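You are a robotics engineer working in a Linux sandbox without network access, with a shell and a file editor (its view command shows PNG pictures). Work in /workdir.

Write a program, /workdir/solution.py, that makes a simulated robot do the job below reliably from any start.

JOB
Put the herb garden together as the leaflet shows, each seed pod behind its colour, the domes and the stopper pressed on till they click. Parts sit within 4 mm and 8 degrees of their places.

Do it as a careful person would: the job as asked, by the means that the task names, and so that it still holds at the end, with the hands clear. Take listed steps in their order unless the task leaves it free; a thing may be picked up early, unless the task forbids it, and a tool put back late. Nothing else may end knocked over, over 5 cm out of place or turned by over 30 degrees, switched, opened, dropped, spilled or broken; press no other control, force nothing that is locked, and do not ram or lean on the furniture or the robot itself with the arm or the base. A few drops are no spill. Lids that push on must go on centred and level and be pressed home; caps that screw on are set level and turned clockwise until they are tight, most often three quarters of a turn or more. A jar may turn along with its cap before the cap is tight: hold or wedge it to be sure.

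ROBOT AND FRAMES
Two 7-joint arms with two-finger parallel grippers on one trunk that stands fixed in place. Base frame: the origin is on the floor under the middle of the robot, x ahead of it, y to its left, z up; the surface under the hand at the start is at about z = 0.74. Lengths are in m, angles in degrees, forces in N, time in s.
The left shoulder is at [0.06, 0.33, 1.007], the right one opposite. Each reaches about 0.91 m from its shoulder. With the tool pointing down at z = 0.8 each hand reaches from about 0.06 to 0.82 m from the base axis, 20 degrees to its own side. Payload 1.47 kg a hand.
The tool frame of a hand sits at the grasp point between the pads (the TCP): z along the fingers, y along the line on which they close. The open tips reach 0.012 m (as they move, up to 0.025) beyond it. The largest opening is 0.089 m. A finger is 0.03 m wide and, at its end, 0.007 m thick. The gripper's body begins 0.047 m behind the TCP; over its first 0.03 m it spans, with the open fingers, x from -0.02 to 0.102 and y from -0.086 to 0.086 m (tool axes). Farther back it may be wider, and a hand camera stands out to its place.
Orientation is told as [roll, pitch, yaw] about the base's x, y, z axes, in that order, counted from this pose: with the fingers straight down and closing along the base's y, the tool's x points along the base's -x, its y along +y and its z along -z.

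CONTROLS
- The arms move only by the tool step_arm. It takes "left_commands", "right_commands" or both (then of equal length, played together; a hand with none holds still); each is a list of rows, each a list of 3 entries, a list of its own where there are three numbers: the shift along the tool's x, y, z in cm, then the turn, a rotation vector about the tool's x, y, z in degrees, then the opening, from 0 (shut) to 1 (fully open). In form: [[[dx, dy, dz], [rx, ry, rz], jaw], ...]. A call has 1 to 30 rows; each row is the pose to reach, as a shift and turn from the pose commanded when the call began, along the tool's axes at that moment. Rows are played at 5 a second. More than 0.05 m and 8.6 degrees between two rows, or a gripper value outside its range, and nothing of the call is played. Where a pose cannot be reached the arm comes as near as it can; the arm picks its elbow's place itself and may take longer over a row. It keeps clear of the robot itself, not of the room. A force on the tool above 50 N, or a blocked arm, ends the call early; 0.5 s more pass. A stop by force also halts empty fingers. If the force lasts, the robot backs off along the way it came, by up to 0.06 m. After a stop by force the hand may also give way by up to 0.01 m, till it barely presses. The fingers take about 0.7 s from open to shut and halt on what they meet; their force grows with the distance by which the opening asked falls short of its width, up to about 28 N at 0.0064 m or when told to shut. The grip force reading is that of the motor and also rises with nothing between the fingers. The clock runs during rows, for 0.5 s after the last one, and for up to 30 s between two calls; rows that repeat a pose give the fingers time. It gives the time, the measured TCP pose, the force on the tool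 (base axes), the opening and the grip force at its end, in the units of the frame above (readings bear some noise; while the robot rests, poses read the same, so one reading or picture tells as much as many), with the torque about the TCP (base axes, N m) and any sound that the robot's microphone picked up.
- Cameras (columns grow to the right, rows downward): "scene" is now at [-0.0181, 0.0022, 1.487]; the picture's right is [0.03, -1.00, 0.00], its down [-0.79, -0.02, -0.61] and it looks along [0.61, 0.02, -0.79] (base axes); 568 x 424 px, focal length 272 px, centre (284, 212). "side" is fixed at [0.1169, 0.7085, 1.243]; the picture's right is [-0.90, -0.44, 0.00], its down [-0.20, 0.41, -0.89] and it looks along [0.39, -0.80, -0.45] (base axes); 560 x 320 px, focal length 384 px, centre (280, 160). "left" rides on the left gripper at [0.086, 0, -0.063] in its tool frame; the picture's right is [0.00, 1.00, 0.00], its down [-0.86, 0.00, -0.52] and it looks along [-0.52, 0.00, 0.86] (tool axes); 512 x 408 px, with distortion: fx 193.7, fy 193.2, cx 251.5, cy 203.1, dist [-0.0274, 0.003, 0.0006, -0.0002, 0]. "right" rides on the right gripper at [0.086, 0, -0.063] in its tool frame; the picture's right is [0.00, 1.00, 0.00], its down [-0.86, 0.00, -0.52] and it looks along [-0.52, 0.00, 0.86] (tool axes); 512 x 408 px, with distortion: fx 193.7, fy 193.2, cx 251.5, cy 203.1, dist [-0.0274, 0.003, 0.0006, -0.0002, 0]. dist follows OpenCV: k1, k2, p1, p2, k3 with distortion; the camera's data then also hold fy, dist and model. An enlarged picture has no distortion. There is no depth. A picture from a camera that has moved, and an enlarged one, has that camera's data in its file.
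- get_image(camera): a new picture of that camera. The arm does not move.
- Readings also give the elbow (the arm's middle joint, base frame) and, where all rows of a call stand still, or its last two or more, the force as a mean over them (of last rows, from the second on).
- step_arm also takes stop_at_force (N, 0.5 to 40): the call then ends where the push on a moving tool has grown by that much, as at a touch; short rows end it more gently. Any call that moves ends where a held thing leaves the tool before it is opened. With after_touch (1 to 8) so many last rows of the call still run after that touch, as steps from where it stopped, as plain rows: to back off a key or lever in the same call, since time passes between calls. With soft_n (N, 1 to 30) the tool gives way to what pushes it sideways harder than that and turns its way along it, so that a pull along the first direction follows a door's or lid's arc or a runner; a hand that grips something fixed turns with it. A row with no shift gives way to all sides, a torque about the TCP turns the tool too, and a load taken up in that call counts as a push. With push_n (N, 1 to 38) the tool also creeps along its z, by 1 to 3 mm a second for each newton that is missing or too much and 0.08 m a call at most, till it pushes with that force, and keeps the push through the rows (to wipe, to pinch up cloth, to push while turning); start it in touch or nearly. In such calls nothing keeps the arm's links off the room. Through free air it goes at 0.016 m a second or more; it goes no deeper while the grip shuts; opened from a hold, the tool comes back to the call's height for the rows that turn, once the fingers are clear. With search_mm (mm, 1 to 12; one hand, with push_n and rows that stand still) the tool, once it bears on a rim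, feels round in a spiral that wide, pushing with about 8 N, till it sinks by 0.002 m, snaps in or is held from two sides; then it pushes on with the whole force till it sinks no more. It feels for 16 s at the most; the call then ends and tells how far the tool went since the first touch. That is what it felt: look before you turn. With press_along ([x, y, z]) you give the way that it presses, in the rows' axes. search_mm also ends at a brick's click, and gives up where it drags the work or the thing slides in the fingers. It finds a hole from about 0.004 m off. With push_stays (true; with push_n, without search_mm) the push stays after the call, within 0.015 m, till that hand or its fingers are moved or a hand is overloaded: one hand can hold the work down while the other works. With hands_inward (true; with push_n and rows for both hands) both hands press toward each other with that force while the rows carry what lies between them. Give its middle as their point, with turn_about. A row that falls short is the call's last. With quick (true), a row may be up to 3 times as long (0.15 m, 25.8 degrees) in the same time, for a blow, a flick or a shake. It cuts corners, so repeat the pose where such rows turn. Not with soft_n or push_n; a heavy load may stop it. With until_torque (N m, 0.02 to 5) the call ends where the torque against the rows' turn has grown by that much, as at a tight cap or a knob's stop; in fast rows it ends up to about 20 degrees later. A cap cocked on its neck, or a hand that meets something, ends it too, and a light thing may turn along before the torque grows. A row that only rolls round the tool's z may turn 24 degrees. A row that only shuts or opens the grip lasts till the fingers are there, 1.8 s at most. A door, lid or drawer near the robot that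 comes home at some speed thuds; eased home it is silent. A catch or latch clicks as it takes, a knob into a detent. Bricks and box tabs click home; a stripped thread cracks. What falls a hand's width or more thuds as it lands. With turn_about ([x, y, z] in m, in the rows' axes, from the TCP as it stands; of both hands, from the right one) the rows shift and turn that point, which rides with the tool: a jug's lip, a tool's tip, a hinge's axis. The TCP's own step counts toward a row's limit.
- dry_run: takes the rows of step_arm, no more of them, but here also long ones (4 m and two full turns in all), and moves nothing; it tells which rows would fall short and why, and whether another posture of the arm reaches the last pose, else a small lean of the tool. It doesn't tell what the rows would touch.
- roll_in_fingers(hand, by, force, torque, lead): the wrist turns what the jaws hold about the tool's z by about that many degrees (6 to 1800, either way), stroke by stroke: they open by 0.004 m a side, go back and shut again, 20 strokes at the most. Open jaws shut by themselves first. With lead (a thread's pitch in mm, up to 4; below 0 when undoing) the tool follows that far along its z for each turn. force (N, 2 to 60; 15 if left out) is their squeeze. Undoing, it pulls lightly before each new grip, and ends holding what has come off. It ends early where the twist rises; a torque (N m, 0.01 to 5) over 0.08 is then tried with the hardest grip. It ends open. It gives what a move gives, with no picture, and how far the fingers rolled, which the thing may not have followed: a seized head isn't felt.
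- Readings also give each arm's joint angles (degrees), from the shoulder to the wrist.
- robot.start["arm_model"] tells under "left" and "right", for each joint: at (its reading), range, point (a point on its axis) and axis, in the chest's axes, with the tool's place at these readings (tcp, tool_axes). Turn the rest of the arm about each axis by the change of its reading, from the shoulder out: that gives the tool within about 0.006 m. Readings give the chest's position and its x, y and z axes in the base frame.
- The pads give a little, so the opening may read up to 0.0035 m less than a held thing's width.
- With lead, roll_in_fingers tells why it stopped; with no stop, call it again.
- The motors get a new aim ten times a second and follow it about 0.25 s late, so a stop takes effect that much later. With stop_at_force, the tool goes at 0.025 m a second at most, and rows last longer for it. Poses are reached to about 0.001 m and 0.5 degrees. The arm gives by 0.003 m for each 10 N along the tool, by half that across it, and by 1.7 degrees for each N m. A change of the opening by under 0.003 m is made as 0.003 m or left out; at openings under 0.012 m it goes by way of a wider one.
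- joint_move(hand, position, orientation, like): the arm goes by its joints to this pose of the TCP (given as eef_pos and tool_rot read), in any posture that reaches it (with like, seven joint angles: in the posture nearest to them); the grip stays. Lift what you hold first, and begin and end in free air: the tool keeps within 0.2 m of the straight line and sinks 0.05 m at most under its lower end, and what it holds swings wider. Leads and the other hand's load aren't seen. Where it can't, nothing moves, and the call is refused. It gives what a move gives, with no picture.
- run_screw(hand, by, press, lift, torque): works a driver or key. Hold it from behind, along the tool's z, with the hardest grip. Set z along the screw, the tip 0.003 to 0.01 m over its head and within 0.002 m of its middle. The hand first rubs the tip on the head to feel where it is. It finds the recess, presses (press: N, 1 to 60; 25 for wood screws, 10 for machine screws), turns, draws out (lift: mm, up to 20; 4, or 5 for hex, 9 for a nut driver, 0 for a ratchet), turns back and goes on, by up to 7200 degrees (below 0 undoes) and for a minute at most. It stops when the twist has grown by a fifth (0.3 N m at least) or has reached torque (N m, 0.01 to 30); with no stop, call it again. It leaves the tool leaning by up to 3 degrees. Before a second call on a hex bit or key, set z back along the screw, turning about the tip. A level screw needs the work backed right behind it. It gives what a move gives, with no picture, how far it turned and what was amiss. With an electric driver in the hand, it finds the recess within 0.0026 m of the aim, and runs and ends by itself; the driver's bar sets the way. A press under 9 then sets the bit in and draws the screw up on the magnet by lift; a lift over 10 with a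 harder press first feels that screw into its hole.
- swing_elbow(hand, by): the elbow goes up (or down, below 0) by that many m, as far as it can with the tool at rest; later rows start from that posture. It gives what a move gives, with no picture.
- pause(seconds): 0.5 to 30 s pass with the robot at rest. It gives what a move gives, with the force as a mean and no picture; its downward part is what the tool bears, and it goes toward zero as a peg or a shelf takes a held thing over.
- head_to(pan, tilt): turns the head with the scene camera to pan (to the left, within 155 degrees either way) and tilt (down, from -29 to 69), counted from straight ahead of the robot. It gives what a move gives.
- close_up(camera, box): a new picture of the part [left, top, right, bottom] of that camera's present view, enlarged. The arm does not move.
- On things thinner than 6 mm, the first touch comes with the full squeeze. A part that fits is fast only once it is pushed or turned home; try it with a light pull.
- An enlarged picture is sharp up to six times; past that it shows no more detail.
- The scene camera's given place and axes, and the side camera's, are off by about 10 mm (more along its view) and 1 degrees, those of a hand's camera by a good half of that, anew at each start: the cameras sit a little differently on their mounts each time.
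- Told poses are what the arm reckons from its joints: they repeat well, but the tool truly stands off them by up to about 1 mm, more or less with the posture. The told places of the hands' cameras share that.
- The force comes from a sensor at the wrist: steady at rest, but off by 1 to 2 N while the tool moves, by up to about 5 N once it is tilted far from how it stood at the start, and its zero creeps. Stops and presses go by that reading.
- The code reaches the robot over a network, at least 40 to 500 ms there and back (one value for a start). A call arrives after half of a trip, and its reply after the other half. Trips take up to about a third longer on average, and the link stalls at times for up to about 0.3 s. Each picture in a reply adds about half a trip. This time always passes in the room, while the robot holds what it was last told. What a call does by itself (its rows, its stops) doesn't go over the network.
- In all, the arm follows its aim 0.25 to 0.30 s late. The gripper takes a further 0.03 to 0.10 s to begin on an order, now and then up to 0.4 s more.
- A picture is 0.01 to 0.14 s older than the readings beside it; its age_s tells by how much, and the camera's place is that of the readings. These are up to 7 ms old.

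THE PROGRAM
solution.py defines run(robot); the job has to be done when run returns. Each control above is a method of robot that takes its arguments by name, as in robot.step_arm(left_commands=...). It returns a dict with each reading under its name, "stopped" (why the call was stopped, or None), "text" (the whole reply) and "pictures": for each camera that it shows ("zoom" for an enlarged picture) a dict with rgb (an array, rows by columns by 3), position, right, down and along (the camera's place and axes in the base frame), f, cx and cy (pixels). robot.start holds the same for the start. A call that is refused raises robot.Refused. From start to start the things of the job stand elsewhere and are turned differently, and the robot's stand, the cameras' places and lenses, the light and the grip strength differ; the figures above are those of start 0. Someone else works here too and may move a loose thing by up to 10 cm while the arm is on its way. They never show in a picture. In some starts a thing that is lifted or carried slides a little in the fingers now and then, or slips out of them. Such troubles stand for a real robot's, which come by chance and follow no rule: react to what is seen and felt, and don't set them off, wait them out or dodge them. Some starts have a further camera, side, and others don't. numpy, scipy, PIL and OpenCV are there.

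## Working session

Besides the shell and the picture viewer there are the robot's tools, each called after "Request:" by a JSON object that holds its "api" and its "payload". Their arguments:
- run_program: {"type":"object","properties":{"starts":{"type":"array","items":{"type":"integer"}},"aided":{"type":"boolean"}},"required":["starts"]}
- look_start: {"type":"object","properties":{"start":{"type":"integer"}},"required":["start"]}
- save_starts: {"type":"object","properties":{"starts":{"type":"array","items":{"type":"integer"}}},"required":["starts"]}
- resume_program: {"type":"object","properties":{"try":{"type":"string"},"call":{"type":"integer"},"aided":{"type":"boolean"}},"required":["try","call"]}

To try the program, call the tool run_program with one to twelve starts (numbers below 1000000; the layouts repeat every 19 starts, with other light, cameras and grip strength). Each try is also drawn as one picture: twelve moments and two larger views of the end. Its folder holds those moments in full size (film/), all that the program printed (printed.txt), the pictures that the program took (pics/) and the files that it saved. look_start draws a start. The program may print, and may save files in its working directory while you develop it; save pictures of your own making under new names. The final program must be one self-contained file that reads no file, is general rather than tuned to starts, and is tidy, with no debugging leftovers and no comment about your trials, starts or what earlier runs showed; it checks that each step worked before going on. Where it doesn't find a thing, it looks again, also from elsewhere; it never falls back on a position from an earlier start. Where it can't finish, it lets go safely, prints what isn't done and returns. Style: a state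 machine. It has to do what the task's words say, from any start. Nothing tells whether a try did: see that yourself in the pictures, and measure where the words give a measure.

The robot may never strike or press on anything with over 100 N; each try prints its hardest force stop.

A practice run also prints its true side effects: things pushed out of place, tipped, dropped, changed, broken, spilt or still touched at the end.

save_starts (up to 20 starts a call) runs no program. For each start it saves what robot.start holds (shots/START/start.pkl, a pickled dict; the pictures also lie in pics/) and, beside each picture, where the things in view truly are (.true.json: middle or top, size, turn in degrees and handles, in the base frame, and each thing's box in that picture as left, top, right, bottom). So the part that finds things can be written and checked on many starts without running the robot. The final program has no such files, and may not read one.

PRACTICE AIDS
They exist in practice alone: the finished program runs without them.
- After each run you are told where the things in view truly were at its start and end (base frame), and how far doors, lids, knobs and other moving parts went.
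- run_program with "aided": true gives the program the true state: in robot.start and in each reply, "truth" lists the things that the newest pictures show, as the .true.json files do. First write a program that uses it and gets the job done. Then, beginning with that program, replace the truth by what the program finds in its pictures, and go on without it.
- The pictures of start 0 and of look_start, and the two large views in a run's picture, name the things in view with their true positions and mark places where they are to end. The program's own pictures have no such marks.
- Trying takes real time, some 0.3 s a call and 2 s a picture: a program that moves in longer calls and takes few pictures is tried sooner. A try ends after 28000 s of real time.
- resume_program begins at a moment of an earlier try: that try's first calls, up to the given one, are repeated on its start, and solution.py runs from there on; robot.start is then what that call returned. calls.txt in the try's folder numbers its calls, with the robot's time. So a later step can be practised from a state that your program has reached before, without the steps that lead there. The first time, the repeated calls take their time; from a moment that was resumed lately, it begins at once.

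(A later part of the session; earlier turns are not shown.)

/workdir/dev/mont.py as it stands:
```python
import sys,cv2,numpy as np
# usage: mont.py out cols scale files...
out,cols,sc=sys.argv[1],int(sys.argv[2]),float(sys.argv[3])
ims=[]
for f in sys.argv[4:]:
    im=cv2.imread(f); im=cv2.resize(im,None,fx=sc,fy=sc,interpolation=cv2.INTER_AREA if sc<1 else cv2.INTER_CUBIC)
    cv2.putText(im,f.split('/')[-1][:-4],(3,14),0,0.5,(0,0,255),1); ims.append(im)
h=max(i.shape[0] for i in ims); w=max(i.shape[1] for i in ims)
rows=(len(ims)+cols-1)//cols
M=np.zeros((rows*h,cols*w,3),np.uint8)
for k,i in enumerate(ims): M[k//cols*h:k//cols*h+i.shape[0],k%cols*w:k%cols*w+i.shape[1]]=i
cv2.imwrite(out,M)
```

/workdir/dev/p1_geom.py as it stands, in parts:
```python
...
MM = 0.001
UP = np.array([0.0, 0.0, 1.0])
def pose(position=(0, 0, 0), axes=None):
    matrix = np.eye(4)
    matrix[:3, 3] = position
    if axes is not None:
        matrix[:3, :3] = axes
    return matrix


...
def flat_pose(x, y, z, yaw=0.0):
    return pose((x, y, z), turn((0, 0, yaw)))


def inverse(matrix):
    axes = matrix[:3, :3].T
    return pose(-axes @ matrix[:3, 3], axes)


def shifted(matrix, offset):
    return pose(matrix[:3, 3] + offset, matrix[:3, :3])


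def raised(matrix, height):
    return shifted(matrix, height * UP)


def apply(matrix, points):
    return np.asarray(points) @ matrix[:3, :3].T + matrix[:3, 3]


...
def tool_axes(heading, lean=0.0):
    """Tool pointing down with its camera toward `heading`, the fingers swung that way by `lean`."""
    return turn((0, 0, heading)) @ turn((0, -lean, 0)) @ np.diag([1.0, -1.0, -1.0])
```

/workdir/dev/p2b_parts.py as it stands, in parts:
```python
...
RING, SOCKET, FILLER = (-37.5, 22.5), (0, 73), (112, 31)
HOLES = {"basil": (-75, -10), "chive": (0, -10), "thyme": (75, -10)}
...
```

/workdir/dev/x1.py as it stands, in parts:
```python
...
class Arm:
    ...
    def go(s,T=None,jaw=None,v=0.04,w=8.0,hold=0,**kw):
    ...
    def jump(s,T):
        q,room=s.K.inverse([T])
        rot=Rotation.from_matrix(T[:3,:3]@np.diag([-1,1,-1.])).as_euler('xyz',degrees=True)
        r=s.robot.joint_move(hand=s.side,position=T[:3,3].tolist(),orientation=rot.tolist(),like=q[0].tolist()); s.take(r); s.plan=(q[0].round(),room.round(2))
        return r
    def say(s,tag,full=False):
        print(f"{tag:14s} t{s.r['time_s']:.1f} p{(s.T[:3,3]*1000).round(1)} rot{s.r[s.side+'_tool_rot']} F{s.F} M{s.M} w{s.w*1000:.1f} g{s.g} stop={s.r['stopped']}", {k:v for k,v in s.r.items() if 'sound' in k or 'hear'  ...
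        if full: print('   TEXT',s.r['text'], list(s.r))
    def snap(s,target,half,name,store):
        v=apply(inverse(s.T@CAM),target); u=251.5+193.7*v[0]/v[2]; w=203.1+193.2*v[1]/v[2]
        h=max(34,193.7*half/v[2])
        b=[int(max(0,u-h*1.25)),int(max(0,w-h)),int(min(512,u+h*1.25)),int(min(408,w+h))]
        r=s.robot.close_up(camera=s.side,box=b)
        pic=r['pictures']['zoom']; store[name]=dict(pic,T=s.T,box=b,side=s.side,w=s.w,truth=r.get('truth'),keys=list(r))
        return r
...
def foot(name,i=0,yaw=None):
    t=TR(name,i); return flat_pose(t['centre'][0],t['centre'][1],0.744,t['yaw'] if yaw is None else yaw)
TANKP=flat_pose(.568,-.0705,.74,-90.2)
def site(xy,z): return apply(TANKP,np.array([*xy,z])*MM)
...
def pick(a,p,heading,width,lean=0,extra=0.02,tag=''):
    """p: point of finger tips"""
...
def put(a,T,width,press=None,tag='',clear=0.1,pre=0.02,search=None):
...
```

```bash
cd /workdir/dev; python - <<'EOF'
import pickle,json
d=json.load(open('/workdir/shots/0/pics/000_scene.true.json'))['things']
d.sort(key=lambda t:(t['name'],t['centre'][0]))
pickle.dump(d,open('truth0.pkl','wb'))
EOF
cat > r1.py <<'EOF'
def run(robot):
    np.set_printoptions(precision=4,suppress=True,linewidth=200)
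    L=Arm(robot,'left'); R=Arm(robot,'right')
    R.jump(pose((0.40,-0.5,1.05),tool_axes(0)))
    # filter
    F=foot('filter cartridge',yaw=0)
    G=pick(L,F[:3,3]+UP*0.034,-20,0.032,tag='filt')
    dst=flat_pose(*site(RING,3),20)
    put(L,dst@inverse(F)@G,0.032,press=6,tag='filt',clear=0.1,pre=0.02)
    # deck
    D=foot('grow deck')
    G=pick(L,apply(D,[0,0.035,0.017]),3,0.012,tag='deck')
    dst=raised(TANKP,0.060)
    put(L,dst@inverse(D)@G,0.012,press=8,tag='deck',clear=0.06,pre=0.02)
    for i,h in enumerate(HOLES.values()):
        B=foot('net basket',i,yaw=0)
        G=pick(L,B[:3,3]+UP*0.038,0,0.0384,tag=f'bask{i}')
        dst=flat_pose(*site(h,74-33),-40)
        put(L,dst@inverse(B)@G,0.0384,press=6 if i==0 else None,tag=f'bask{i}',clear=0.08,pre=0.04)
    L.jump(pose((0.40,0.5,1.05),tool_axes(0)))
    pickle.dump(S,open('S.pkl','wb'))
EOF
cat p1_geom.py kin.py p2_shape.py p2b_parts.py p3_vision.py x1.py r1.py > ../solution.py
```

```text
(no output)
```

Request:
{"api": "run_program", "payload": {"starts": [0], "aided": true}}

```text
start 0: the program ran to its end; ended at 130 s after 103 calls; force stops 0; side effects: none; picture: runs/007_start0/film.png
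truly, at the start (base frame, m): herb garden tank middle [0.582, -0.07, 0.775], turned -90.0 degrees; filter cartridge middle [0.623, 0.33, 0.77], turned -87.0 degrees; grow deck middle [0.519, 0.191, 0.76], turned 3.0 degrees; net basket middle [0.396, 0.317, 0.766], turned -87.0 degrees; basil seed pod middle [0.388, -0.4, 0.772], turned -91.0 degrees; net basket middle [0.472, 0.321, 0.766], turned -87.0 degrees; chive seed pod middle [0.389, -0.275, 0.772], turned -91.0 degrees; net basket middle [0.548, 0.326, 0.766], turned -87.0 degrees; thyme seed pod middle [0.388, -0.337, 0.772], turned -91.0 degrees; lamp post middle [0.509, -0.484, 0.752], turned -91.0 degrees; grow lamp middle [0.54, -0.393, 0.761], turned 179.0 degrees; sprouting dome middle [0.633, -0.275, 0.761], turned -91.0 degrees; sprouting dome middle [0.556, -0.274, 0.761], turned -91.0 degrees; sprouting dome middle [0.466, -0.273, 0.761], turned -91.0 degrees; filler stopper middle [0.457, -0.429, 0.755], turned -91.0 degrees; brown parts tray middle [0.51, -0.372, 0.747], turned -91.0 degrees
truly, at the end (base frame, m): herb garden tank middle [0.582, -0.071, 0.775], turned -90.0 degrees; filter cartridge middle [0.591, -0.034, 0.779], turned -67.0 degrees; grow deck middle [0.569, -0.071, 0.818], turned -90.0 degrees; net basket middle [0.56, 0.003, 0.804], turned -126.0 degrees; basil seed pod middle [0.388, -0.4, 0.772], turned -91.0 degrees; net basket middle [0.559, -0.072, 0.804], turned -127.0 degrees; chive seed pod middle [0.389, -0.275, 0.772], turned -91.0 degrees; net basket middle [0.558, -0.147, 0.804], turned -126.0 degrees; thyme seed pod middle [0.388, -0.337, 0.772], turned -91.0 degrees; lamp post middle [0.509, -0.484, 0.752], turned -91.0 degrees; grow lamp middle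 [0.54, -0.393, 0.761], turned 179.0 degrees; sprouting dome middle [0.633, -0.275, 0.761], turned -91.0 degrees; sprouting dome middle [0.556, -0.274, 0.761], turned -91.0 degrees; sprouting dome middle [0.466, -0.273, 0.761], turned -91.0 degrees; filler stopper middle [0.457, -0.429, 0.755], turned -91.0 degrees; brown parts tray middle [0.51, -0.372, 0.747], turned -91.0 degrees
2], -91.0, 90, [0.744, 0.76]), ('grow lamp', [0.54, -0.393, 0.761], 179.0, 0, [0.744, 0.778]), ('sprouting dome', [0.633, -0.275, 0.761], -91.0, 0, [0.744, 0.778]), ('sprouting dome', [0.556, -0.274, 0.761], -91.0, 0, [0.744, 0.778]), ('sprouting dome', [0.466, -0.273, 0.761], -91.0, 0, [0.744, 0.778]), ('filler stopper', [0.457, -0.429, 0.755], -91.0, 0, [0.744, 0.765]), ('herb garden leaflet', [0.853, -0.029, 0.873], -77.0, 0, [0.74, 1.005])]
bask2 at       t109.9 p[548.4 325.8 805.7] rot[0.4, -0.1, -180.0] F[ 0.1  0.  -0.1] M[-0.02  0.02 -0.01] w58.0 g0.0 stop=None {}
bask2 shut     t111.6 p[548.3 325.9 805.9] rot[0.4, -0.1, -180.0] F[-0.2  0.  -0.2] M[-0.01 -0.02  0.  ] w38.5 g27.7 stop=None {}
bask2 up       t113.6 p[548.3 325.8 925.6] rot[-0.1, 0.0, -180.0] F[-0.2  0.2 -0.1] M[-0.03 -0.01  0.  ] w38.5 g27.7 stop=None {}
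bask2 over     t120.0 p[ 557.7 -146.2  883.3] rot[0.6, 0.1, 139.6] F[-0.2  0.  -0.3] M[ 0.   -0.02 -0.01] w38.5 g27.8 stop=None {}
bask2 touch    t124.2 p[ 558.4 -146.1  843.7] rot[0.2, -0.1, 140.1] F[-0.1  0.3  0. ] M[-0.05 -0.01  0.  ] w38.5 g27.8 stop=stopped in row 17 (left hand): the force on the tool changed by as much as was asked; the commanded pose now lies on the row's line, as far along as the tool got {}
   dz [ 0.5 -0.4  0.8]
bask2 open     t125.6 p[ 558.3 -145.4  843.6] rot[0.3, -0.1, 140.1] F[ 0.   0.1 -0.2] M[-0.01  0.    0.01] w53.3 g0.0 stop=None {}
[('herb garden tank', [0.582, -0.071, 0.775], -90.0, 0, [0.74, 0.81]), ('filter cartridge', [0.591, -0.034, 0.779], -67.0, 0, [0.752, 0.805]), ('grow deck', [0.569, -0.071, 0.818], -90.0, 0, [0.802, 0.834]), ('net basket', [0.56, 0.003, 0.804], -126.0, 0, [0.782, 0.826]), ('basil seed pod', [0.388, -0.4, 0.772], -91.0, 0, [0.744, 0.8]), ('net basket', [0.559, -0.072, 0.804], -127.0, 0, [0.782, 0.826]), ('chive seed pod', [0.389, -0.275, 0.772], -91.0, 0, [0.744, 0.8]), ('net basket', [0.558, -0.147, 0.804], -126.0, 0, [0.782, 0.826]), ('thyme seed pod', [0.388, -0.337, 0.772], -91.0, 0, [0.744, 0.8]), ('lamp post', [0.509, -0.484, 0.752], -91.0, 90, [0.744, 0.76]), ('grow lamp', [0.54, -0.393, 0.761], 179.0, 0, [0.744, 0.778]), ('sprouting dome', [0.633, -0.275, 0.761], -91.0, 0, [0.744, 0.778]), ('sprouting dome', [0.556, -0.274, 0.761], -91.0, 0, [0.744, 0.778]), ('sprouting dome', [0.466, -0.273, 0.761], -91.0, 0, [0.744, 0.778]), ('filler stopper', [0.457, -0.429, 0.755], -91.0, 0, [0.744, 0.765]), ('brown parts tray', [0.51, -0.372, 0.747], -91.0, 0, [0.74, 0.754])]
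```

```bash
cd /workdir; grep -v "^\[(" runs/007_start0/printed.txt | cut -c1-900 | head -50; grep "^\[(" runs/007_start0/printed.txt | cut -c1-220; ls runs/007_start0/pics | head -50
```

```text
filt at        t10.7 p[623.4 330.  802.6] rot[-0.1, 0.2, 159.9] F[ 0.  -0.1  0.2] M[0.01 0.   0.  ] w52.0 g0.0 stop=None {}
filt shut      t12.3 p[623.4 330.  802.8] rot[-0.1, 0.2, 159.9] F[ 0.  -0.1  0.2] M[0.   0.01 0.  ] w32.0 g28.2 stop=None {}
filt up        t14.4 p[623.9 330.2 922.5] rot[0.0, -0.1, 160.4] F[-0.1  0.  -0.4] M[0.   0.   0.01] w32.0 g27.8 stop=None {}
filt over      t19.2 p[591.2 -32.9 822.2] rot[-0.1, 0.3, 179.7] F[-0.1 -0.1 -0.6] M[ 0.01 -0.02  0.  ] w32.0 g27.3 stop=None {}
filt touch     t21.0 p[591.2 -32.8 812.6] rot[-0.1, 0.3, 179.7] F[ 0.4 -0.2  0.1] M[-0.02  0.02 -0.01] w32.0 g27.7 stop=stopped in row 5 (left hand): the force on the tool changed by as much as was asked; the commanded pose now lies on the row's line, as far along as the tool got {}
   dz [ 0.2  0.1 10.8]
filt press     t24.0 p[591.7 -32.8 811.3] rot[-0.2, 0.2, 179.7] F[-2.2  1.6  5.5] M[ 0.08  0.14 -0.01] w32.0 g28.3 stop=None {}
   TEXT time_s: 24.0
left_eef_pos: [0.5917, -0.0328, 0.8113]
left_tool_rot: [-0.2, 0.2, 179.7]
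left_force: [-2.2, 1.6, 5.5]
left_mean force: [-1.98, 1.53, 5.14]
left_moment: [0.08, 0.14, -0.01]
left_grip_width: 0.032
left_grip_force: 28.3
left_joint angles: [33.7, 43.4, 0.9, 80.4, -1.1, 56.1, 34.7]
left_elbow: [0.2591, 0.1959, 1.1839]
right_eef_pos: [0.3998, -0.4999, 1.0502]
right_tool_rot: [0.0, 0.1, -180.0]
right_force: [0.2, 0.0, 0.1]
right_mean force: [0.1, 0.07, 0.11]
right_moment: [0.01, 0.03, 0.01]
right_grip_width: 0.0889
right_grip_force: 0.1
right_joint angles: [-25.8, -19.3, -0.7, 122.7, -0.2, 76.5, -26.5]
right_elbow: [0.017, -0.31, 1.3011]
left joints allow a turn about the tool's z of: [230.0, -160.0]
chest position: [-0.0001, 0.0001, 1.0072]
chest axes: [[1.0, 0.0, 0.0002], [0.0, 1.0, 0.0], [-0.0002, 0.0, 1.0]]
head pan, tilt: [1.5, 52.4] ['stopped', 'text', 'time_s', 'left_eef_pos', 'left_tool_rot', 'left_force', 'left_mean force', 'left_moment', 'left_grip_width', 'left_grip_force', 'left_joint angles', 'left_elbow', 'right_eef_pos', 'right_tool_rot', 'right_force', 'right_mean force', 'right_moment', 'right_grip_width', 'right_grip_force', 'right_joint angles', 'right_elbow', "left joints allow a turn about the tool's z of", 'chest position', 'chest axes', 'head pan, tilt', 'truth', 'pictures']
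   dz [0.7 0.1 9.5]
filt open      t25.9 p[591.6 -32.7 811.2] rot[-0.1, 0.3, 179.7] F[0.  0.1 0. ] M[-0.02  0.01  0.  ] w46.3 g0.0 stop=None {}
deck at        t35.8 p[517.6 225.9 785.8] rot[0.0, 0.0, -177.1] F[-0.2  0.1 -0.2] M[-0.02 -0.02  0.  ] w31.7 g0.1 stop=None {}
deck shut      t37.4 p[517.5 225.9 785.8] rot[0.0, 0.0, -176.9] F[ 0.1  0.  -0.2] M[ 0.01 -0.06  0.  ] w13.3 g27.9 stop=None {}
deck up        t39.4 p[516.8 226.6 906. ] rot[0.0, 0.0, -176.9] F[-0.1  0.2 -1.5] M[ 0.01 -0.02  0.01] w13.3 g27.8 stop=None {}
deck over      t44.6 p[603.7 -71.1 861.6] rot[0.0, 0.0, 90.0] F[ 0.2 -0.1 -1.7] M[ 0.02 -0.01  0.  ] w12.7 g28.1 stop=None {}
deck touch     t47.4 p[602.8 -70.6 843.6] rot[0.1, 0.2, 89.7] F[-0.5  0.2 -0.1] M[-0.24 -0.02 -0.06] w12.7 g27.3 stop=stopped in row 10 (left hand): the force on the tool changed by as much as was asked; the commanded pose now lies on the row's line, as far along as the tool got {}
   dz [-0.1  0.4  1.8]
deck press     t50.4 p[603.4 -70.9 843.6] rot[0.0, 0.2, 89.8] F[-1.1  1.1  7.2] M[0.22 0.21 0.15] w12.7 g27.4 stop=None {}
   TEXT time_s: 50.4
left_eef_pos: [0.6034, -0.0709, 0.8436]
left_tool_rot: [0.0, 0.2, 89.8]
left_force: [-1.1, 1.1, 7.2]
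left_mean force: [-1.06, 1.03, 5.5]
left_moment: [0.22, 0.21, 0.15]
left_grip_width: 0.0127
left_grip_force: 27.4
left_joint angles: [35.2, 48.8, 2.0, 65.5, -1.5, 65.6, -53.1]
left_elbow: [0.2669, 0.1821, 1.161]
right_eef_pos: [0.3998, -0.4999, 1.0502]
[('herb garden tank', [0.582, -0.07, 0.775], -90.0, 0, [0.74, 0.81]), ('filter cartridge', [0.591, -0.034, 0.779], -67.0, 0, [0.752, 0.805]), ('grow deck', [0.519, 0.191, 0.76], 3.0, 0, [0.744, 0.776]), ('net basket', [0
[('herb garden tank', [0.582, -0.071, 0.775], -90.0, 0, [0.74, 0.81]), ('filter cartridge', [0.591, -0.034, 0.779], -67.0, 0, [0.752, 0.805]), ('grow deck', [0.569, -0.071, 0.818], -90.0, 0, [0.802, 0.834]), ('net basket
[('herb garden tank', [0.582, -0.071, 0.775], -90.0, 0, [0.74, 0.81]), ('filter cartridge', [0.591, -0.034, 0.779], -67.0, 0, [0.752, 0.805]), ('grow deck', [0.569, -0.071, 0.818], -90.0, 0, [0.802, 0.834]), ('net basket
[('herb garden tank', [0.582, -0.071, 0.775], -90.0, 0, [0.74, 0.81]), ('filter cartridge', [0.591, -0.034, 0.779], -67.0, 0, [0.752, 0.805]), ('grow deck', [0.569, -0.071, 0.818], -90.0, 0, [0.802, 0.834]), ('net basket
[('herb garden tank', [0.582, -0.071, 0.775], -90.0, 0, [0.74, 0.81]), ('filter cartridge', [0.591, -0.034, 0.779], -67.0, 0, [0.752, 0.805]), ('grow deck', [0.569, -0.071, 0.818], -90.0, 0, [0.802, 0.834]), ('net basket
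000_left.json
000_left.png
000_right.json
000_right.png
000_scene.json
000_scene.png
000_side.json
000_side.png
006_zoom.json
006_zoom.png
009_zoom.json
009_zoom.png
012_zoom.json
012_zoom.png
016_zoom.json
016_zoom.png
019_zoom.json
019_zoom.png
021_zoom.json
021_zoom.png
025_zoom.json
025_zoom.png
031_zoom.json
031_zoom.png
035_zoom.json
035_zoom.png
037_zoom.json
037_zoom.png
042_zoom.json
042_zoom.png
044_zoom.json
044_zoom.png
047_zoom.json
047_zoom.png
050_zoom.json
050_zoom.png
056_zoom.json
056_zoom.png
060_zoom.json
060_zoom.png
062_zoom.json
062_zoom.png
067_zoom.json
067_zoom.png
070_zoom.json
070_zoom.png
072_zoom.json
072_zoom.png
076_zoom.json
076_zoom.png
```

```bash
cd /workdir; grep -v "^\[(" runs/007_start0/printed.txt | cut -c1-200 | grep -E "^(bask|deck|   dz)"; P=runs/007_start0/pics; python dev/mont.py pics/m.png 4 0.8 $P/006_zoom.png $P/012_zoom.png $P/016_zoom.png $P/021_zoom.png $P/025_zoom.png $P/037_zoom.png $P/042_zoom.png $P/050_zoom.png $P/060_zoom.png $P/067_zoom.png $P/070_zoom.png $P/072_zoom.png
```

```text
   dz [ 0.2  0.1 10.8]
   dz [0.7 0.1 9.5]
deck at        t35.8 p[517.6 225.9 785.8] rot[0.0, 0.0, -177.1] F[-0.2  0.1 -0.2] M[-0.02 -0.02  0.  ] w31.7 g0.1 stop=None {}
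deck shut      t37.4 p[517.5 225.9 785.8] rot[0.0, 0.0, -176.9] F[ 0.1  0.  -0.2] M[ 0.01 -0.06  0.  ] w13.3 g27.9 stop=None {}
deck up        t39.4 p[516.8 226.6 906. ] rot[0.0, 0.0, -176.9] F[-0.1  0.2 -1.5] M[ 0.01 -0.02  0.01] w13.3 g27.8 stop=None {}
deck over      t44.6 p[603.7 -71.1 861.6] rot[0.0, 0.0, 90.0] F[ 0.2 -0.1 -1.7] M[ 0.02 -0.01  0.  ] w12.7 g28.1 stop=None {}
deck touch     t47.4 p[602.8 -70.6 843.6] rot[0.1, 0.2, 89.7] F[-0.5  0.2 -0.1] M[-0.24 -0.02 -0.06] w12.7 g27.3 stop=stopped in row 10 (left hand): the force on the tool changed by as much as was ask
   dz [-0.1  0.4  1.8]
deck press     t50.4 p[603.4 -70.9 843.6] rot[0.0, 0.2, 89.8] F[-1.1  1.1  7.2] M[0.22 0.21 0.15] w12.7 g27.4 stop=None {}
   dz [0.5 0.1 1.8]
deck open      t52.7 p[603.3 -71.  843.6] rot[0.0, 0.2, 89.7] F[ 0.1 -0.1 -0.1] M[0.01 0.03 0.01] w27.6 g0.1 stop=None {}
bask0 at       t61.5 p[397.1 317.  806.2] rot[0.2, -0.2, 180.0] F[ 0.1 -0.3 -0.2] M[0.04 0.02 0.  ] w58.5 g0.1 stop=None {}
bask0 shut     t63.2 p[397.  317.  806.3] rot[0.2, -0.2, 180.0] F[-0.2 -0.1 -0.1] M[ 0.   -0.01  0.  ] w38.5 g27.5 stop=None {}
bask0 up       t65.0 p[395.4 317.2 925.9] rot[0.2, 0.1, 180.0] F[ 0.   0.1 -0.2] M[-0.03  0.01 -0.01] w38.5 g28.1 stop=None {}
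bask0 over     t69.8 p[558.8   3.7 883.5] rot[0.4, -0.2, 140.2] F[-0.2  0.1 -0.2] M[-0.02 -0.02  0.  ] w38.5 g28.1 stop=None {}
bask0 touch    t73.9 p[559.6   3.6 844. ] rot[0.4, -0.2, 140.2] F[0.  0.1 0.4] M[-0.02 -0.03  0.  ] w38.5 g28.1 stop=stopped in row 17 (left hand): the force on the tool changed by as much as was aske
   dz [ 0.6 -0.3  0.7]
bask0 press    t76.9 p[560.7   3.4 843.9] rot[0.4, 0.1, 140.2] F[-0.6 -0.5  5.2] M[ 0.1  -0.04 -0.02] w38.5 g27.3 stop=None {}
   dz [ 1.7 -0.5  0.6]
bask0 open     t78.7 p[560.6   3.5 843.9] rot[0.4, 0.1, 140.2] F[-0.1  0.  -0.2] M[-0.01 -0.01  0.01] w53.3 g0.1 stop=None {}
bask1 at       t86.6 p[472.9 321.1 806. ] rot[0.0, -0.1, 179.9] F[-0.1  0.  -0.3] M[-0.01 -0.01  0.  ] w58.0 g0.1 stop=None {}
bask1 shut     t88.3 p[472.8 321.2 806.1] rot[0.0, -0.1, 179.9] F[0.  0.2 0. ] M[-0.03  0.01  0.  ] w38.5 g27.5 stop=None {}
bask1 up       t90.1 p[471.3 321.1 925.8] rot[0.0, 0.3, -179.7] F[-0.2  0.1 -0.4] M[-0.02 -0.02  0.  ] w38.5 g27.4 stop=None {}
bask1 over     t96.4 p[558.1 -70.9 883.1] rot[-0.2, -0.1, 140.0] F[-0.1  0.3 -0.2] M[-0.05  0.    0.01] w38.5 g27.9 stop=None {}
bask1 touch    t100.5 p[559.3 -71.9 843.9] rot[0.1, 0.0, 139.6] F[0.1 0.1 0.1] M[-0.04 -0.01  0.01] w38.5 g28.3 stop=stopped in row 17 (left hand): the force on the tool changed by as much as was aske
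   dz [ 0.6 -1.1  0.8]
bask1 open     t101.9 p[559.3 -71.9 843.9] rot[0.1, 0.0, 139.6] F[0.1 0.2 0. ] M[-0.03  0.01  0.01] w53.3 g0.1 stop=None {}
bask2 at       t109.9 p[548.4 325.8 805.7] rot[0.4, -0.1, -180.0] F[ 0.1  0.  -0.1] M[-0.02  0.02 -0.01] w58.0 g0.0 stop=None {}
bask2 shut     t111.6 p[548.3 325.9 805.9] rot[0.4, -0.1, -180.0] F[-0.2  0.  -0.2] M[-0.01 -0.02  0.  ] w38.5 g27.7 stop=None {}
bask2 up       t113.6 p[548.3 325.8 925.6] rot[-0.1, 0.0, -180.0] F[-0.2  0.2 -0.1] M[-0.03 -0.01  0.  ] w38.5 g27.7 stop=None {}
bask2 over     t120.0 p[ 557.7 -146.2  883.3] rot[0.6, 0.1, 139.6] F[-0.2  0.  -0.3] M[ 0.   -0.02 -0.01] w38.5 g27.8 stop=None {}
bask2 touch    t124.2 p[ 558.4 -146.1  843.7] rot[0.2, -0.1, 140.1] F[-0.1  0.3  0. ] M[-0.05 -0.01  0.  ] w38.5 g27.8 stop=stopped in row 17 (left hand): the force on the tool changed by as much as w
   dz [ 0.5 -0.4  0.8]
bask2 open     t125.6 p[ 558.3 -145.4  843.6] rot[0.3, -0.1, 140.1] F[ 0.   0.1 -0.2] M[-0.01  0.    0.01] w53.3 g0.0 stop=None {}
```

View /workdir/pics/m.png

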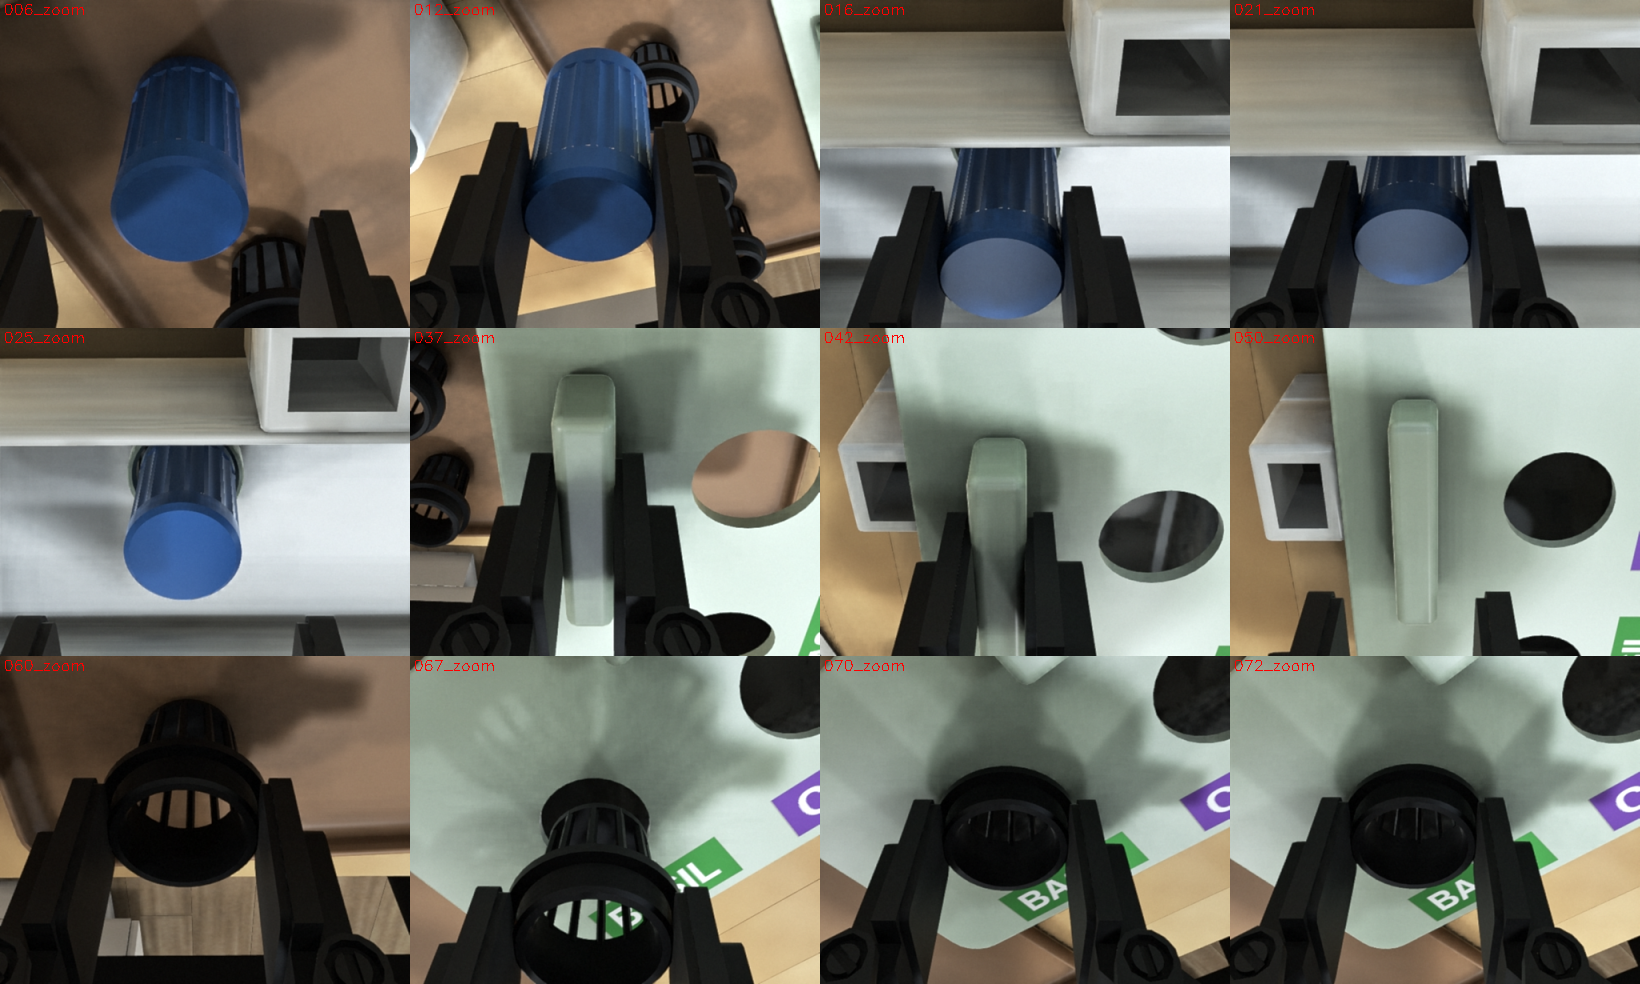

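View /workdir/runs/007_start0/film.png

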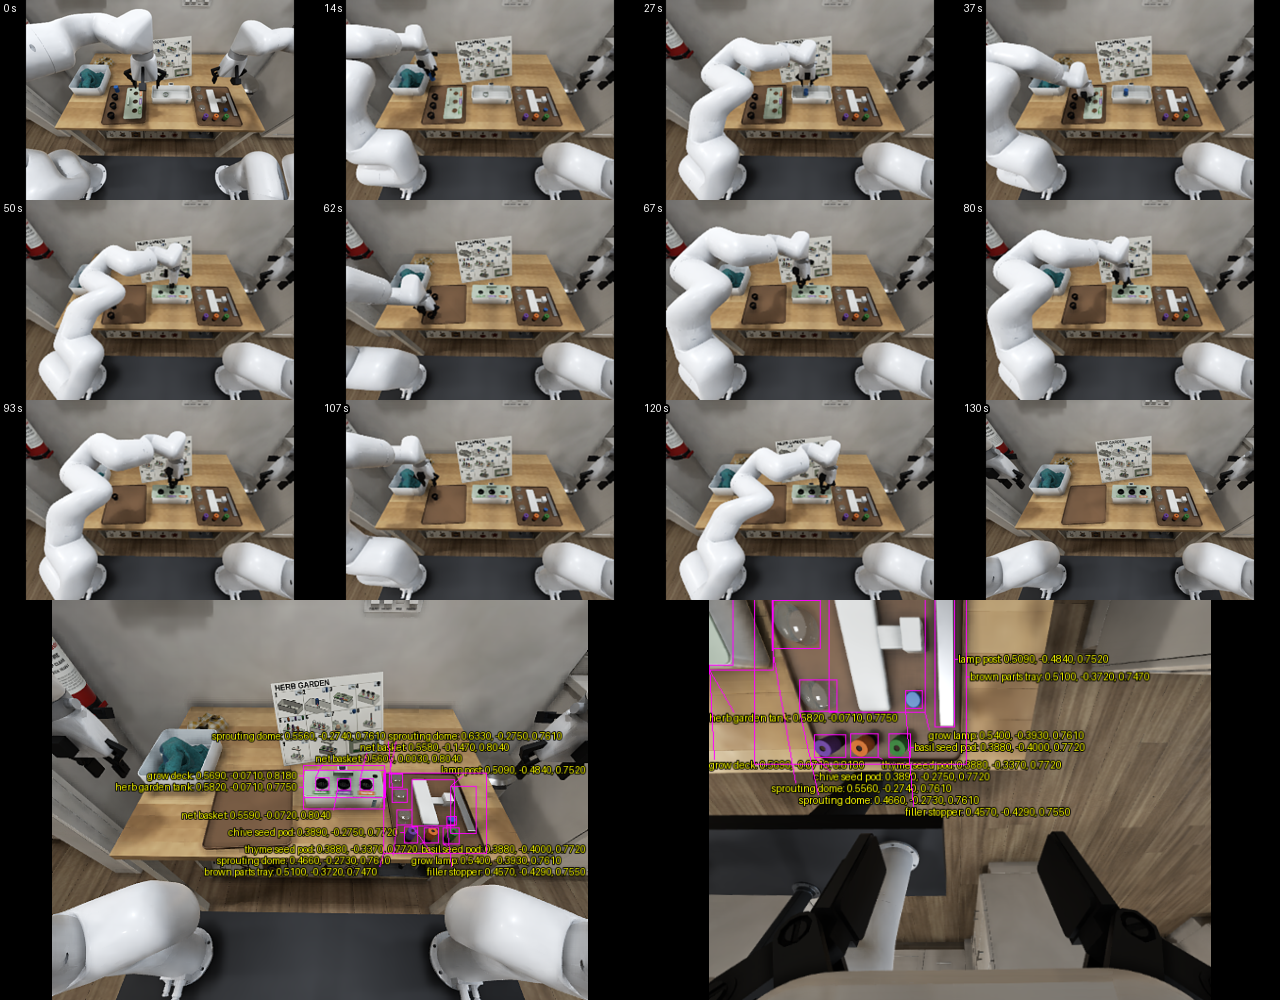

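```bash
cd /workdir; sed -n 12,28p runs/007_start0/calls.txt | cut -c1-200; cd dev; cat > r2.py <<'EOF'
def run(robot):
    np.set_printoptions(precision=4,suppress=True,linewidth=200)
    L=Arm(robot,'left'); L.jaw=0; L.say('start')
    T0=L.T.copy()
    for dx,dy in [(0,0),(-1,0),(-1,1),(-2,1),(-1,2),(-2,0),(0,1)]:
        T=shifted(T0,np.array([dx,dy,0])*MM); T[2,3]=0.819
        L.go(T,hold=1); L.go(T,hold=1); L.say(f'over {dx},{dy}')
        L.go(raised(T,-0.022),v=0.002,stop_at_force=3); L.say('  touch')
        L.go(hold=5,push_n=5); L.say('  5N')
    L.go(hold=10,push_n=15); L.say('  15N')
    L.go(hold=10,push_n=25,search_mm=3); L.say('  search',True)
    L.go(jaw=0.55,hold=1); L.go(raised(L.T,0.1))
    T=pose((0.62,-0.033,0.9),tool_axes(-90,0)); T[:3,3]=(0.591,0.02,0.9); L.jump(T); L.snap([0.591,-0.033,0.76],0.035,'a',S)
EOF
cat p1_geom.py kin.py p2_shape.py p2b_parts.py p3_vision.py x1.py r2.py > ../solution.py
```

```text
12 17.9 s step_arm
13 19.2 s step_arm
14 19.3 s close_up
15 21.0 s step_arm
16 21.1 s close_up
17 24.0 s step_arm
18 24.1 s close_up
19 25.9 s step_arm
20 27.0 s step_arm
21 27.1 s close_up
22 28.2 s step_arm
23 29.4 s step_arm
24 32.1 s joint_move
25 34.1 s step_arm
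26 34.2 s close_up
27 35.8 s step_arm
28 37.4 s step_arm
```

Request:
{"api": "resume_program", "payload": {"try": "runs/007_start0", "call": 16, "aided": true}}

```text
start 0: the program ran to its end; ended at 88 s after 34 calls; force stops 0; side effects: none; picture: runs/008_start0/film.png
truly, at the start (base frame, m): herb garden tank middle [0.582, -0.07, 0.775], turned -90.0 degrees; filter cartridge middle [0.623, 0.33, 0.77], turned -87.0 degrees; grow deck middle [0.519, 0.191, 0.76], turned 3.0 degrees; net basket middle [0.396, 0.317, 0.766], turned -87.0 degrees; basil seed pod middle [0.388, -0.4, 0.772], turned -91.0 degrees; net basket middle [0.472, 0.321, 0.766], turned -87.0 degrees; chive seed pod middle [0.389, -0.275, 0.772], turned -91.0 degrees; net basket middle [0.548, 0.326, 0.766], turned -87.0 degrees; thyme seed pod middle [0.388, -0.337, 0.772], turned -91.0 degrees; lamp post middle [0.509, -0.484, 0.752], turned -91.0 degrees; grow lamp middle [0.54, -0.393, 0.761], turned 179.0 degrees; sprouting dome middle [0.633, -0.275, 0.761], turned -91.0 degrees; sprouting dome middle [0.556, -0.274, 0.761], turned -91.0 degrees; sprouting dome middle [0.466, -0.273, 0.761], turned -91.0 degrees; filler stopper middle [0.457, -0.429, 0.755], turned -91.0 degrees; brown parts tray middle [0.51, -0.372, 0.747], turned -91.0 degrees
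truly, at the end (base frame, m): herb garden tank middle [0.579, -0.072, 0.775], turned -92.0 degrees; filter cartridge middle [0.589, -0.035, 0.773], turned -68.0 degrees; grow deck middle [0.519, 0.191, 0.76], turned 3.0 degrees; net basket middle [0.396, 0.317, 0.766], turned -87.0 degrees; basil seed pod middle [0.388, -0.4, 0.772], turned -91.0 degrees; net basket middle [0.472, 0.321, 0.766], turned -87.0 degrees; chive seed pod middle [0.389, -0.275, 0.772], turned -91.0 degrees; net basket middle [0.548, 0.326, 0.766], turned -87.0 degrees; thyme seed pod middle [0.388, -0.337, 0.772], turned -91.0 degrees; lamp post middle [0.509, -0.484, 0.752], turned -91.0 degrees; grow lamp middle [0.54, -0.393, 0.761], turned 179.0 degrees; sprouting dome middle [0.633, -0.275, 0.761], turned -91.0 degrees; sprouting dome middle [0.556, -0.274, 0.761], turned -91.0 degrees; sprouting dome middle [0.466, -0.273, 0.761], turned -91.0 degrees; filler stopper middle [0.457, -0.429, 0.755], turned -91.0 degrees; herb garden leaflet middle [0.853, -0.029, 0.873], turned -77.0 degrees
ce on the tool changed by as much as was asked; the commanded pose now lies on the row's line, as far along as the tool got {}
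  5N           t56.5 p[589.8 -32.8 811.7] rot[-0.2, 0.3, 179.8] F[-1.9  1.4  4.6] M[ 0.09  0.1  -0.02] w32.0 g27.8 stop=None {}
over 0,1       t58.6 p[591.8 -32.  821.2] rot[0.4, 0.4, 179.8] F[-0.1  0.1 -0.6] M[-0.01 -0.01 -0.01] w32.0 g27.6 stop=None {}
  touch        t60.6 p[591.3 -32.1 812.2] rot[-0.1, 0.4, 179.2] F[ 0.5 -0.4 -0.2] M[-0.04 -0.02 -0.02] w32.0 g27.7 stop=stopped in row 7 (left hand): the force on the tool changed by as much as was asked; the commanded pose now lies on the row's line, as far along as the tool got {}
  5N           t62.5 p[591.8 -32.5 810.7] rot[-0.2, 0.3, 179.2] F[-2.   1.   5.1] M[ 0.08  0.09 -0.01] w32.0 g27.8 stop=None {}
  15N          t65.3 p[593.2 -33.6 805.5] rot[-0.1, 0.6, 179.2] F[-4.4  2.7 14.8] M[ 0.16  0.16 -0.04] w32.0 g27.6 stop=None {}
  search       t82.1 p[589.4 -34.8 805.8] rot[0.4, 0.8, 178.5] F[ 1.1 -3.2  6.6] M[-0.04  0.07 -0.06] w32.0 g27.6 stop=None {}
   TEXT time_s: 82.1
left_eef_pos: [0.5894, -0.0348, 0.8058]
left_tool_rot: [0.4, 0.8, 178.5]
left_force: [1.1, -3.2, 6.6]
left_mean force: [-0.12, -0.16, 7.58]
left_moment: [-0.04, 0.07, -0.06]
left_grip_width: 0.032
left_grip_force: 27.6
left_joint angles: [33.4, 43.1, 1.6, 82.0, -1.5, 54.0, 33.9]
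left_elbow: [0.2581, 0.197, 1.185]
right_eef_pos: [0.3999, -0.5, 1.0504]
right_tool_rot: [0.0, 0.1, -179.9]
right_force: [0.0, 0.1, -0.1]
right_mean force: [0.22, 0.15, -0.04]
right_moment: [-0.01, 0.0, 0.01]
right_grip_width: 0.0889
right_grip_force: 0.1
right_joint angles: [-25.8, -19.3, -0.7, 122.7, -0.2, 76.5, -26.4]
right_elbow: [0.0171, -0.3098, 1.3012]
left joints allow a turn about the tool's z of: [230.0, -160.0]
the left tool went since the first touch: [-0.0035, -0.0012, 0.0]
chest position: [-0.0001, -0.0, 1.0072]
chest axes: [[1.0, 0.0, 0.0001], [0.0, 1.0, 0.0001], [-0.0001, -0.0001, 1.0]]
head pan, tilt: [1.5, 52.4] ['stopped', 'text', 'time_s', 'left_eef_pos', 'left_tool_rot', 'left_force', 'left_mean force', 'left_moment', 'left_grip_width', 'left_grip_force', 'left_joint angles', 'left_elbow', 'right_eef_pos', 'right_tool_rot', 'right_force', 'right_mean force', 'right_moment', 'right_grip_width', 'right_grip_force', 'right_joint angles', 'right_elbow', "left joints allow a turn about the tool's z of", 'the left tool went since the first touch', 'chest position', 'chest axes', 'head pan, tilt', 'truth', 'pictures']
```

```bash
cd /workdir; head -26 runs/008_start0/printed.txt | cut -c1-130; ls runs/008_start0/pics | tail -3
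```

```text
start          t21.1 p[591.3 -32.7 812.7] rot[-0.1, 0.3, 179.7] F[ 0.5 -0.2  0.2] M[-0.01  0.04  0.  ] w32.0 g28.0 stop=None {}
over 0,0       t23.3 p[591.5 -33.1 819.8] rot[-0.1, 0.3, 179.7] F[ 0.   0.2 -0.3] M[-0.02  0.    0.01] w32.0 g27.4 stop=None {}
  touch        t24.9 p[591.7 -32.9 814.2] rot[-0.1, 0.3, 179.7] F[-0.2  0.1 -0.2] M[0.03 0.01 0.01] w32.0 g28.4 stop=stopped in ro
  5N           t26.7 p[591.9 -32.9 812. ] rot[-0.1, 0.3, 179.7] F[-2.   1.5  4.9] M[0.07 0.1  0.01] w32.0 g28.1 stop=None {}
over -1,0      t28.8 p[590.7 -32.4 821. ] rot[-0.1, 0.3, 179.7] F[-0.2 -0.1 -0.3] M[ 0.01 -0.02  0.01] w32.0 g27.8 stop=None {}
  touch        t31.0 p[590.6 -32.9 812.4] rot[-0.1, 0.3, 179.7] F[ 0.3 -0.2  0.2] M[-0.01  0.03 -0.02] w32.0 g27.9 stop=stopped in
  5N           t32.8 p[590.7 -33.  811.9] rot[-0.1, 0.3, 179.7] F[-1.9  1.4  4.8] M[ 0.05  0.1  -0.01] w32.0 g28.2 stop=None {}
over -1,1      t34.9 p[591.2 -32.1 820.7] rot[-0.1, 0.4, 179.7] F[ 0.   0.  -0.5] M[-0.01  0.01  0.01] w32.0 g28.0 stop=None {}
  touch        t36.7 p[590.8 -32.5 812.6] rot[-0.1, 0.3, 179.7] F[-0.1  0.2  0.2] M[0.04 0.05 0.  ] w32.0 g28.5 stop=stopped in ro
  5N           t38.5 p[591.1 -32.6 812.3] rot[-0.1, 0.3, 179.7] F[-2.1  1.6  5.4] M[ 0.07  0.12 -0.01] w32.0 g27.9 stop=None {}
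over -2,1      t40.6 p[589.8 -31.6 821. ] rot[-0.1, 0.3, 179.7] F[-0.1 -0.1 -0.3] M[ 0.01 -0.02 -0.01] w32.0 g27.9 stop=None {}
  touch        t42.7 p[589.8 -31.7 812.6] rot[-0.1, 0.3, 179.7] F[ 0.4 -0.2 -0.5] M[-0.03 -0.02  0.  ] w32.0 g27.9 stop=stopped in
  5N           t44.5 p[589.9 -31.9 812.2] rot[-0.1, 0.4, 179.7] F[-1.   1.1  5.1] M[0.1  0.07 0.01] w32.0 g27.8 stop=None {}
over -1,2      t46.6 p[591.1 -31.2 821.8] rot[-0.1, 0.4, 179.7] F[-0.1 -0.3 -0.3] M[0.05 0.   0.  ] w32.0 g27.9 stop=None {}
  touch        t48.7 p[590.1 -31.2 812.3] rot[0.0, 0.3, 179.7] F[-0.1 -0.2  0.1] M[-0.03  0.01 -0.02] w32.0 g27.5 stop=stopped in 
  5N           t50.5 p[590.2 -31.3 811.8] rot[0.0, 0.3, 179.7] F[-1.4  0.1  4.1] M[0.02 0.1  0.  ] w32.0 g28.1 stop=None {}
over -2,0      t52.6 p[590.  -33.  820.8] rot[-0.1, 0.4, 179.8] F[ 0.1  0.2 -0.4] M[-0.03  0.01  0.  ] w32.0 g27.9 stop=None {}
  touch        t54.6 p[589.6 -32.8 812.1] rot[-0.1, 0.4, 179.8] F[ 0.7 -0.3 -0.6] M[ 0.01 -0.01  0.01] w32.0 g28.0 stop=stopped in
  5N           t56.5 p[589.8 -32.8 811.7] rot[-0.2, 0.3, 179.8] F[-1.9  1.4  4.6] M[ 0.09  0.1  -0.02] w32.0 g27.8 stop=None {}
over 0,1       t58.6 p[591.8 -32.  821.2] rot[0.4, 0.4, 179.8] F[-0.1  0.1 -0.6] M[-0.01 -0.01 -0.01] w32.0 g27.6 stop=None {}
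  touch        t60.6 p[591.3 -32.1 812.2] rot[-0.1, 0.4, 179.2] F[ 0.5 -0.4 -0.2] M[-0.04 -0.02 -0.02] w32.0 g27.7 stop=stopped in
  5N           t62.5 p[591.8 -32.5 810.7] rot[-0.2, 0.3, 179.2] F[-2.   1.   5.1] M[ 0.08  0.09 -0.01] w32.0 g27.8 stop=None {}
  15N          t65.3 p[593.2 -33.6 805.5] rot[-0.1, 0.6, 179.2] F[-4.4  2.7 14.8] M[ 0.16  0.16 -0.04] w32.0 g27.6 stop=None {}
  search       t82.1 p[589.4 -34.8 805.8] rot[0.4, 0.8, 178.5] F[ 1.1 -3.2  6.6] M[-0.04  0.07 -0.06] w32.0 g27.6 stop=None {}
   TEXT time_s: 82.1
left_eef_pos: [0.5894, -0.0348, 0.8058]
020_zoom.png
063_zoom.json
063_zoom.png
```

```bash
cd /workdir/dev; cat > r2.py <<'EOF'
def run(robot):
    np.set_printoptions(precision=4,suppress=True,linewidth=200)
    L=Arm(robot,'left'); L.jaw=0; L.say('start')
    for n in (4,6,8,10,12,15,20,25,30):
        try: L.go(hold=8,push_n=n,soft_n=1.5)
        except robot.Refused as e: print(e); L.go(hold=8,push_n=n)
        L.say(f'  {n}N'); print([k for k in L.r['text'].split('\n') if not k.startswith(('left_','right_','chest','head','time','left joints'))])
    L.go(hold=2); L.say('rest')
    L.go(jaw=0.55,hold=1); L.go(raised(L.T,0.1))
    T=pose((0.62,-0.033,0.9),tool_axes(-90,0)); T[:3,3]=(0.591,0.0,0.86); L.jump(raised(T,0.05)); r=L.snap([0.591,-0.033,0.76],0.035,'a',S)
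    print([t for t in r['truth'] if t['name'][:4] in ('filt','herb')])
EOF
cat p1_geom.py kin.py p2_shape.py p2b_parts.py p3_vision.py x1.py r2.py > ../solution.py
```

```text
(no output)
```

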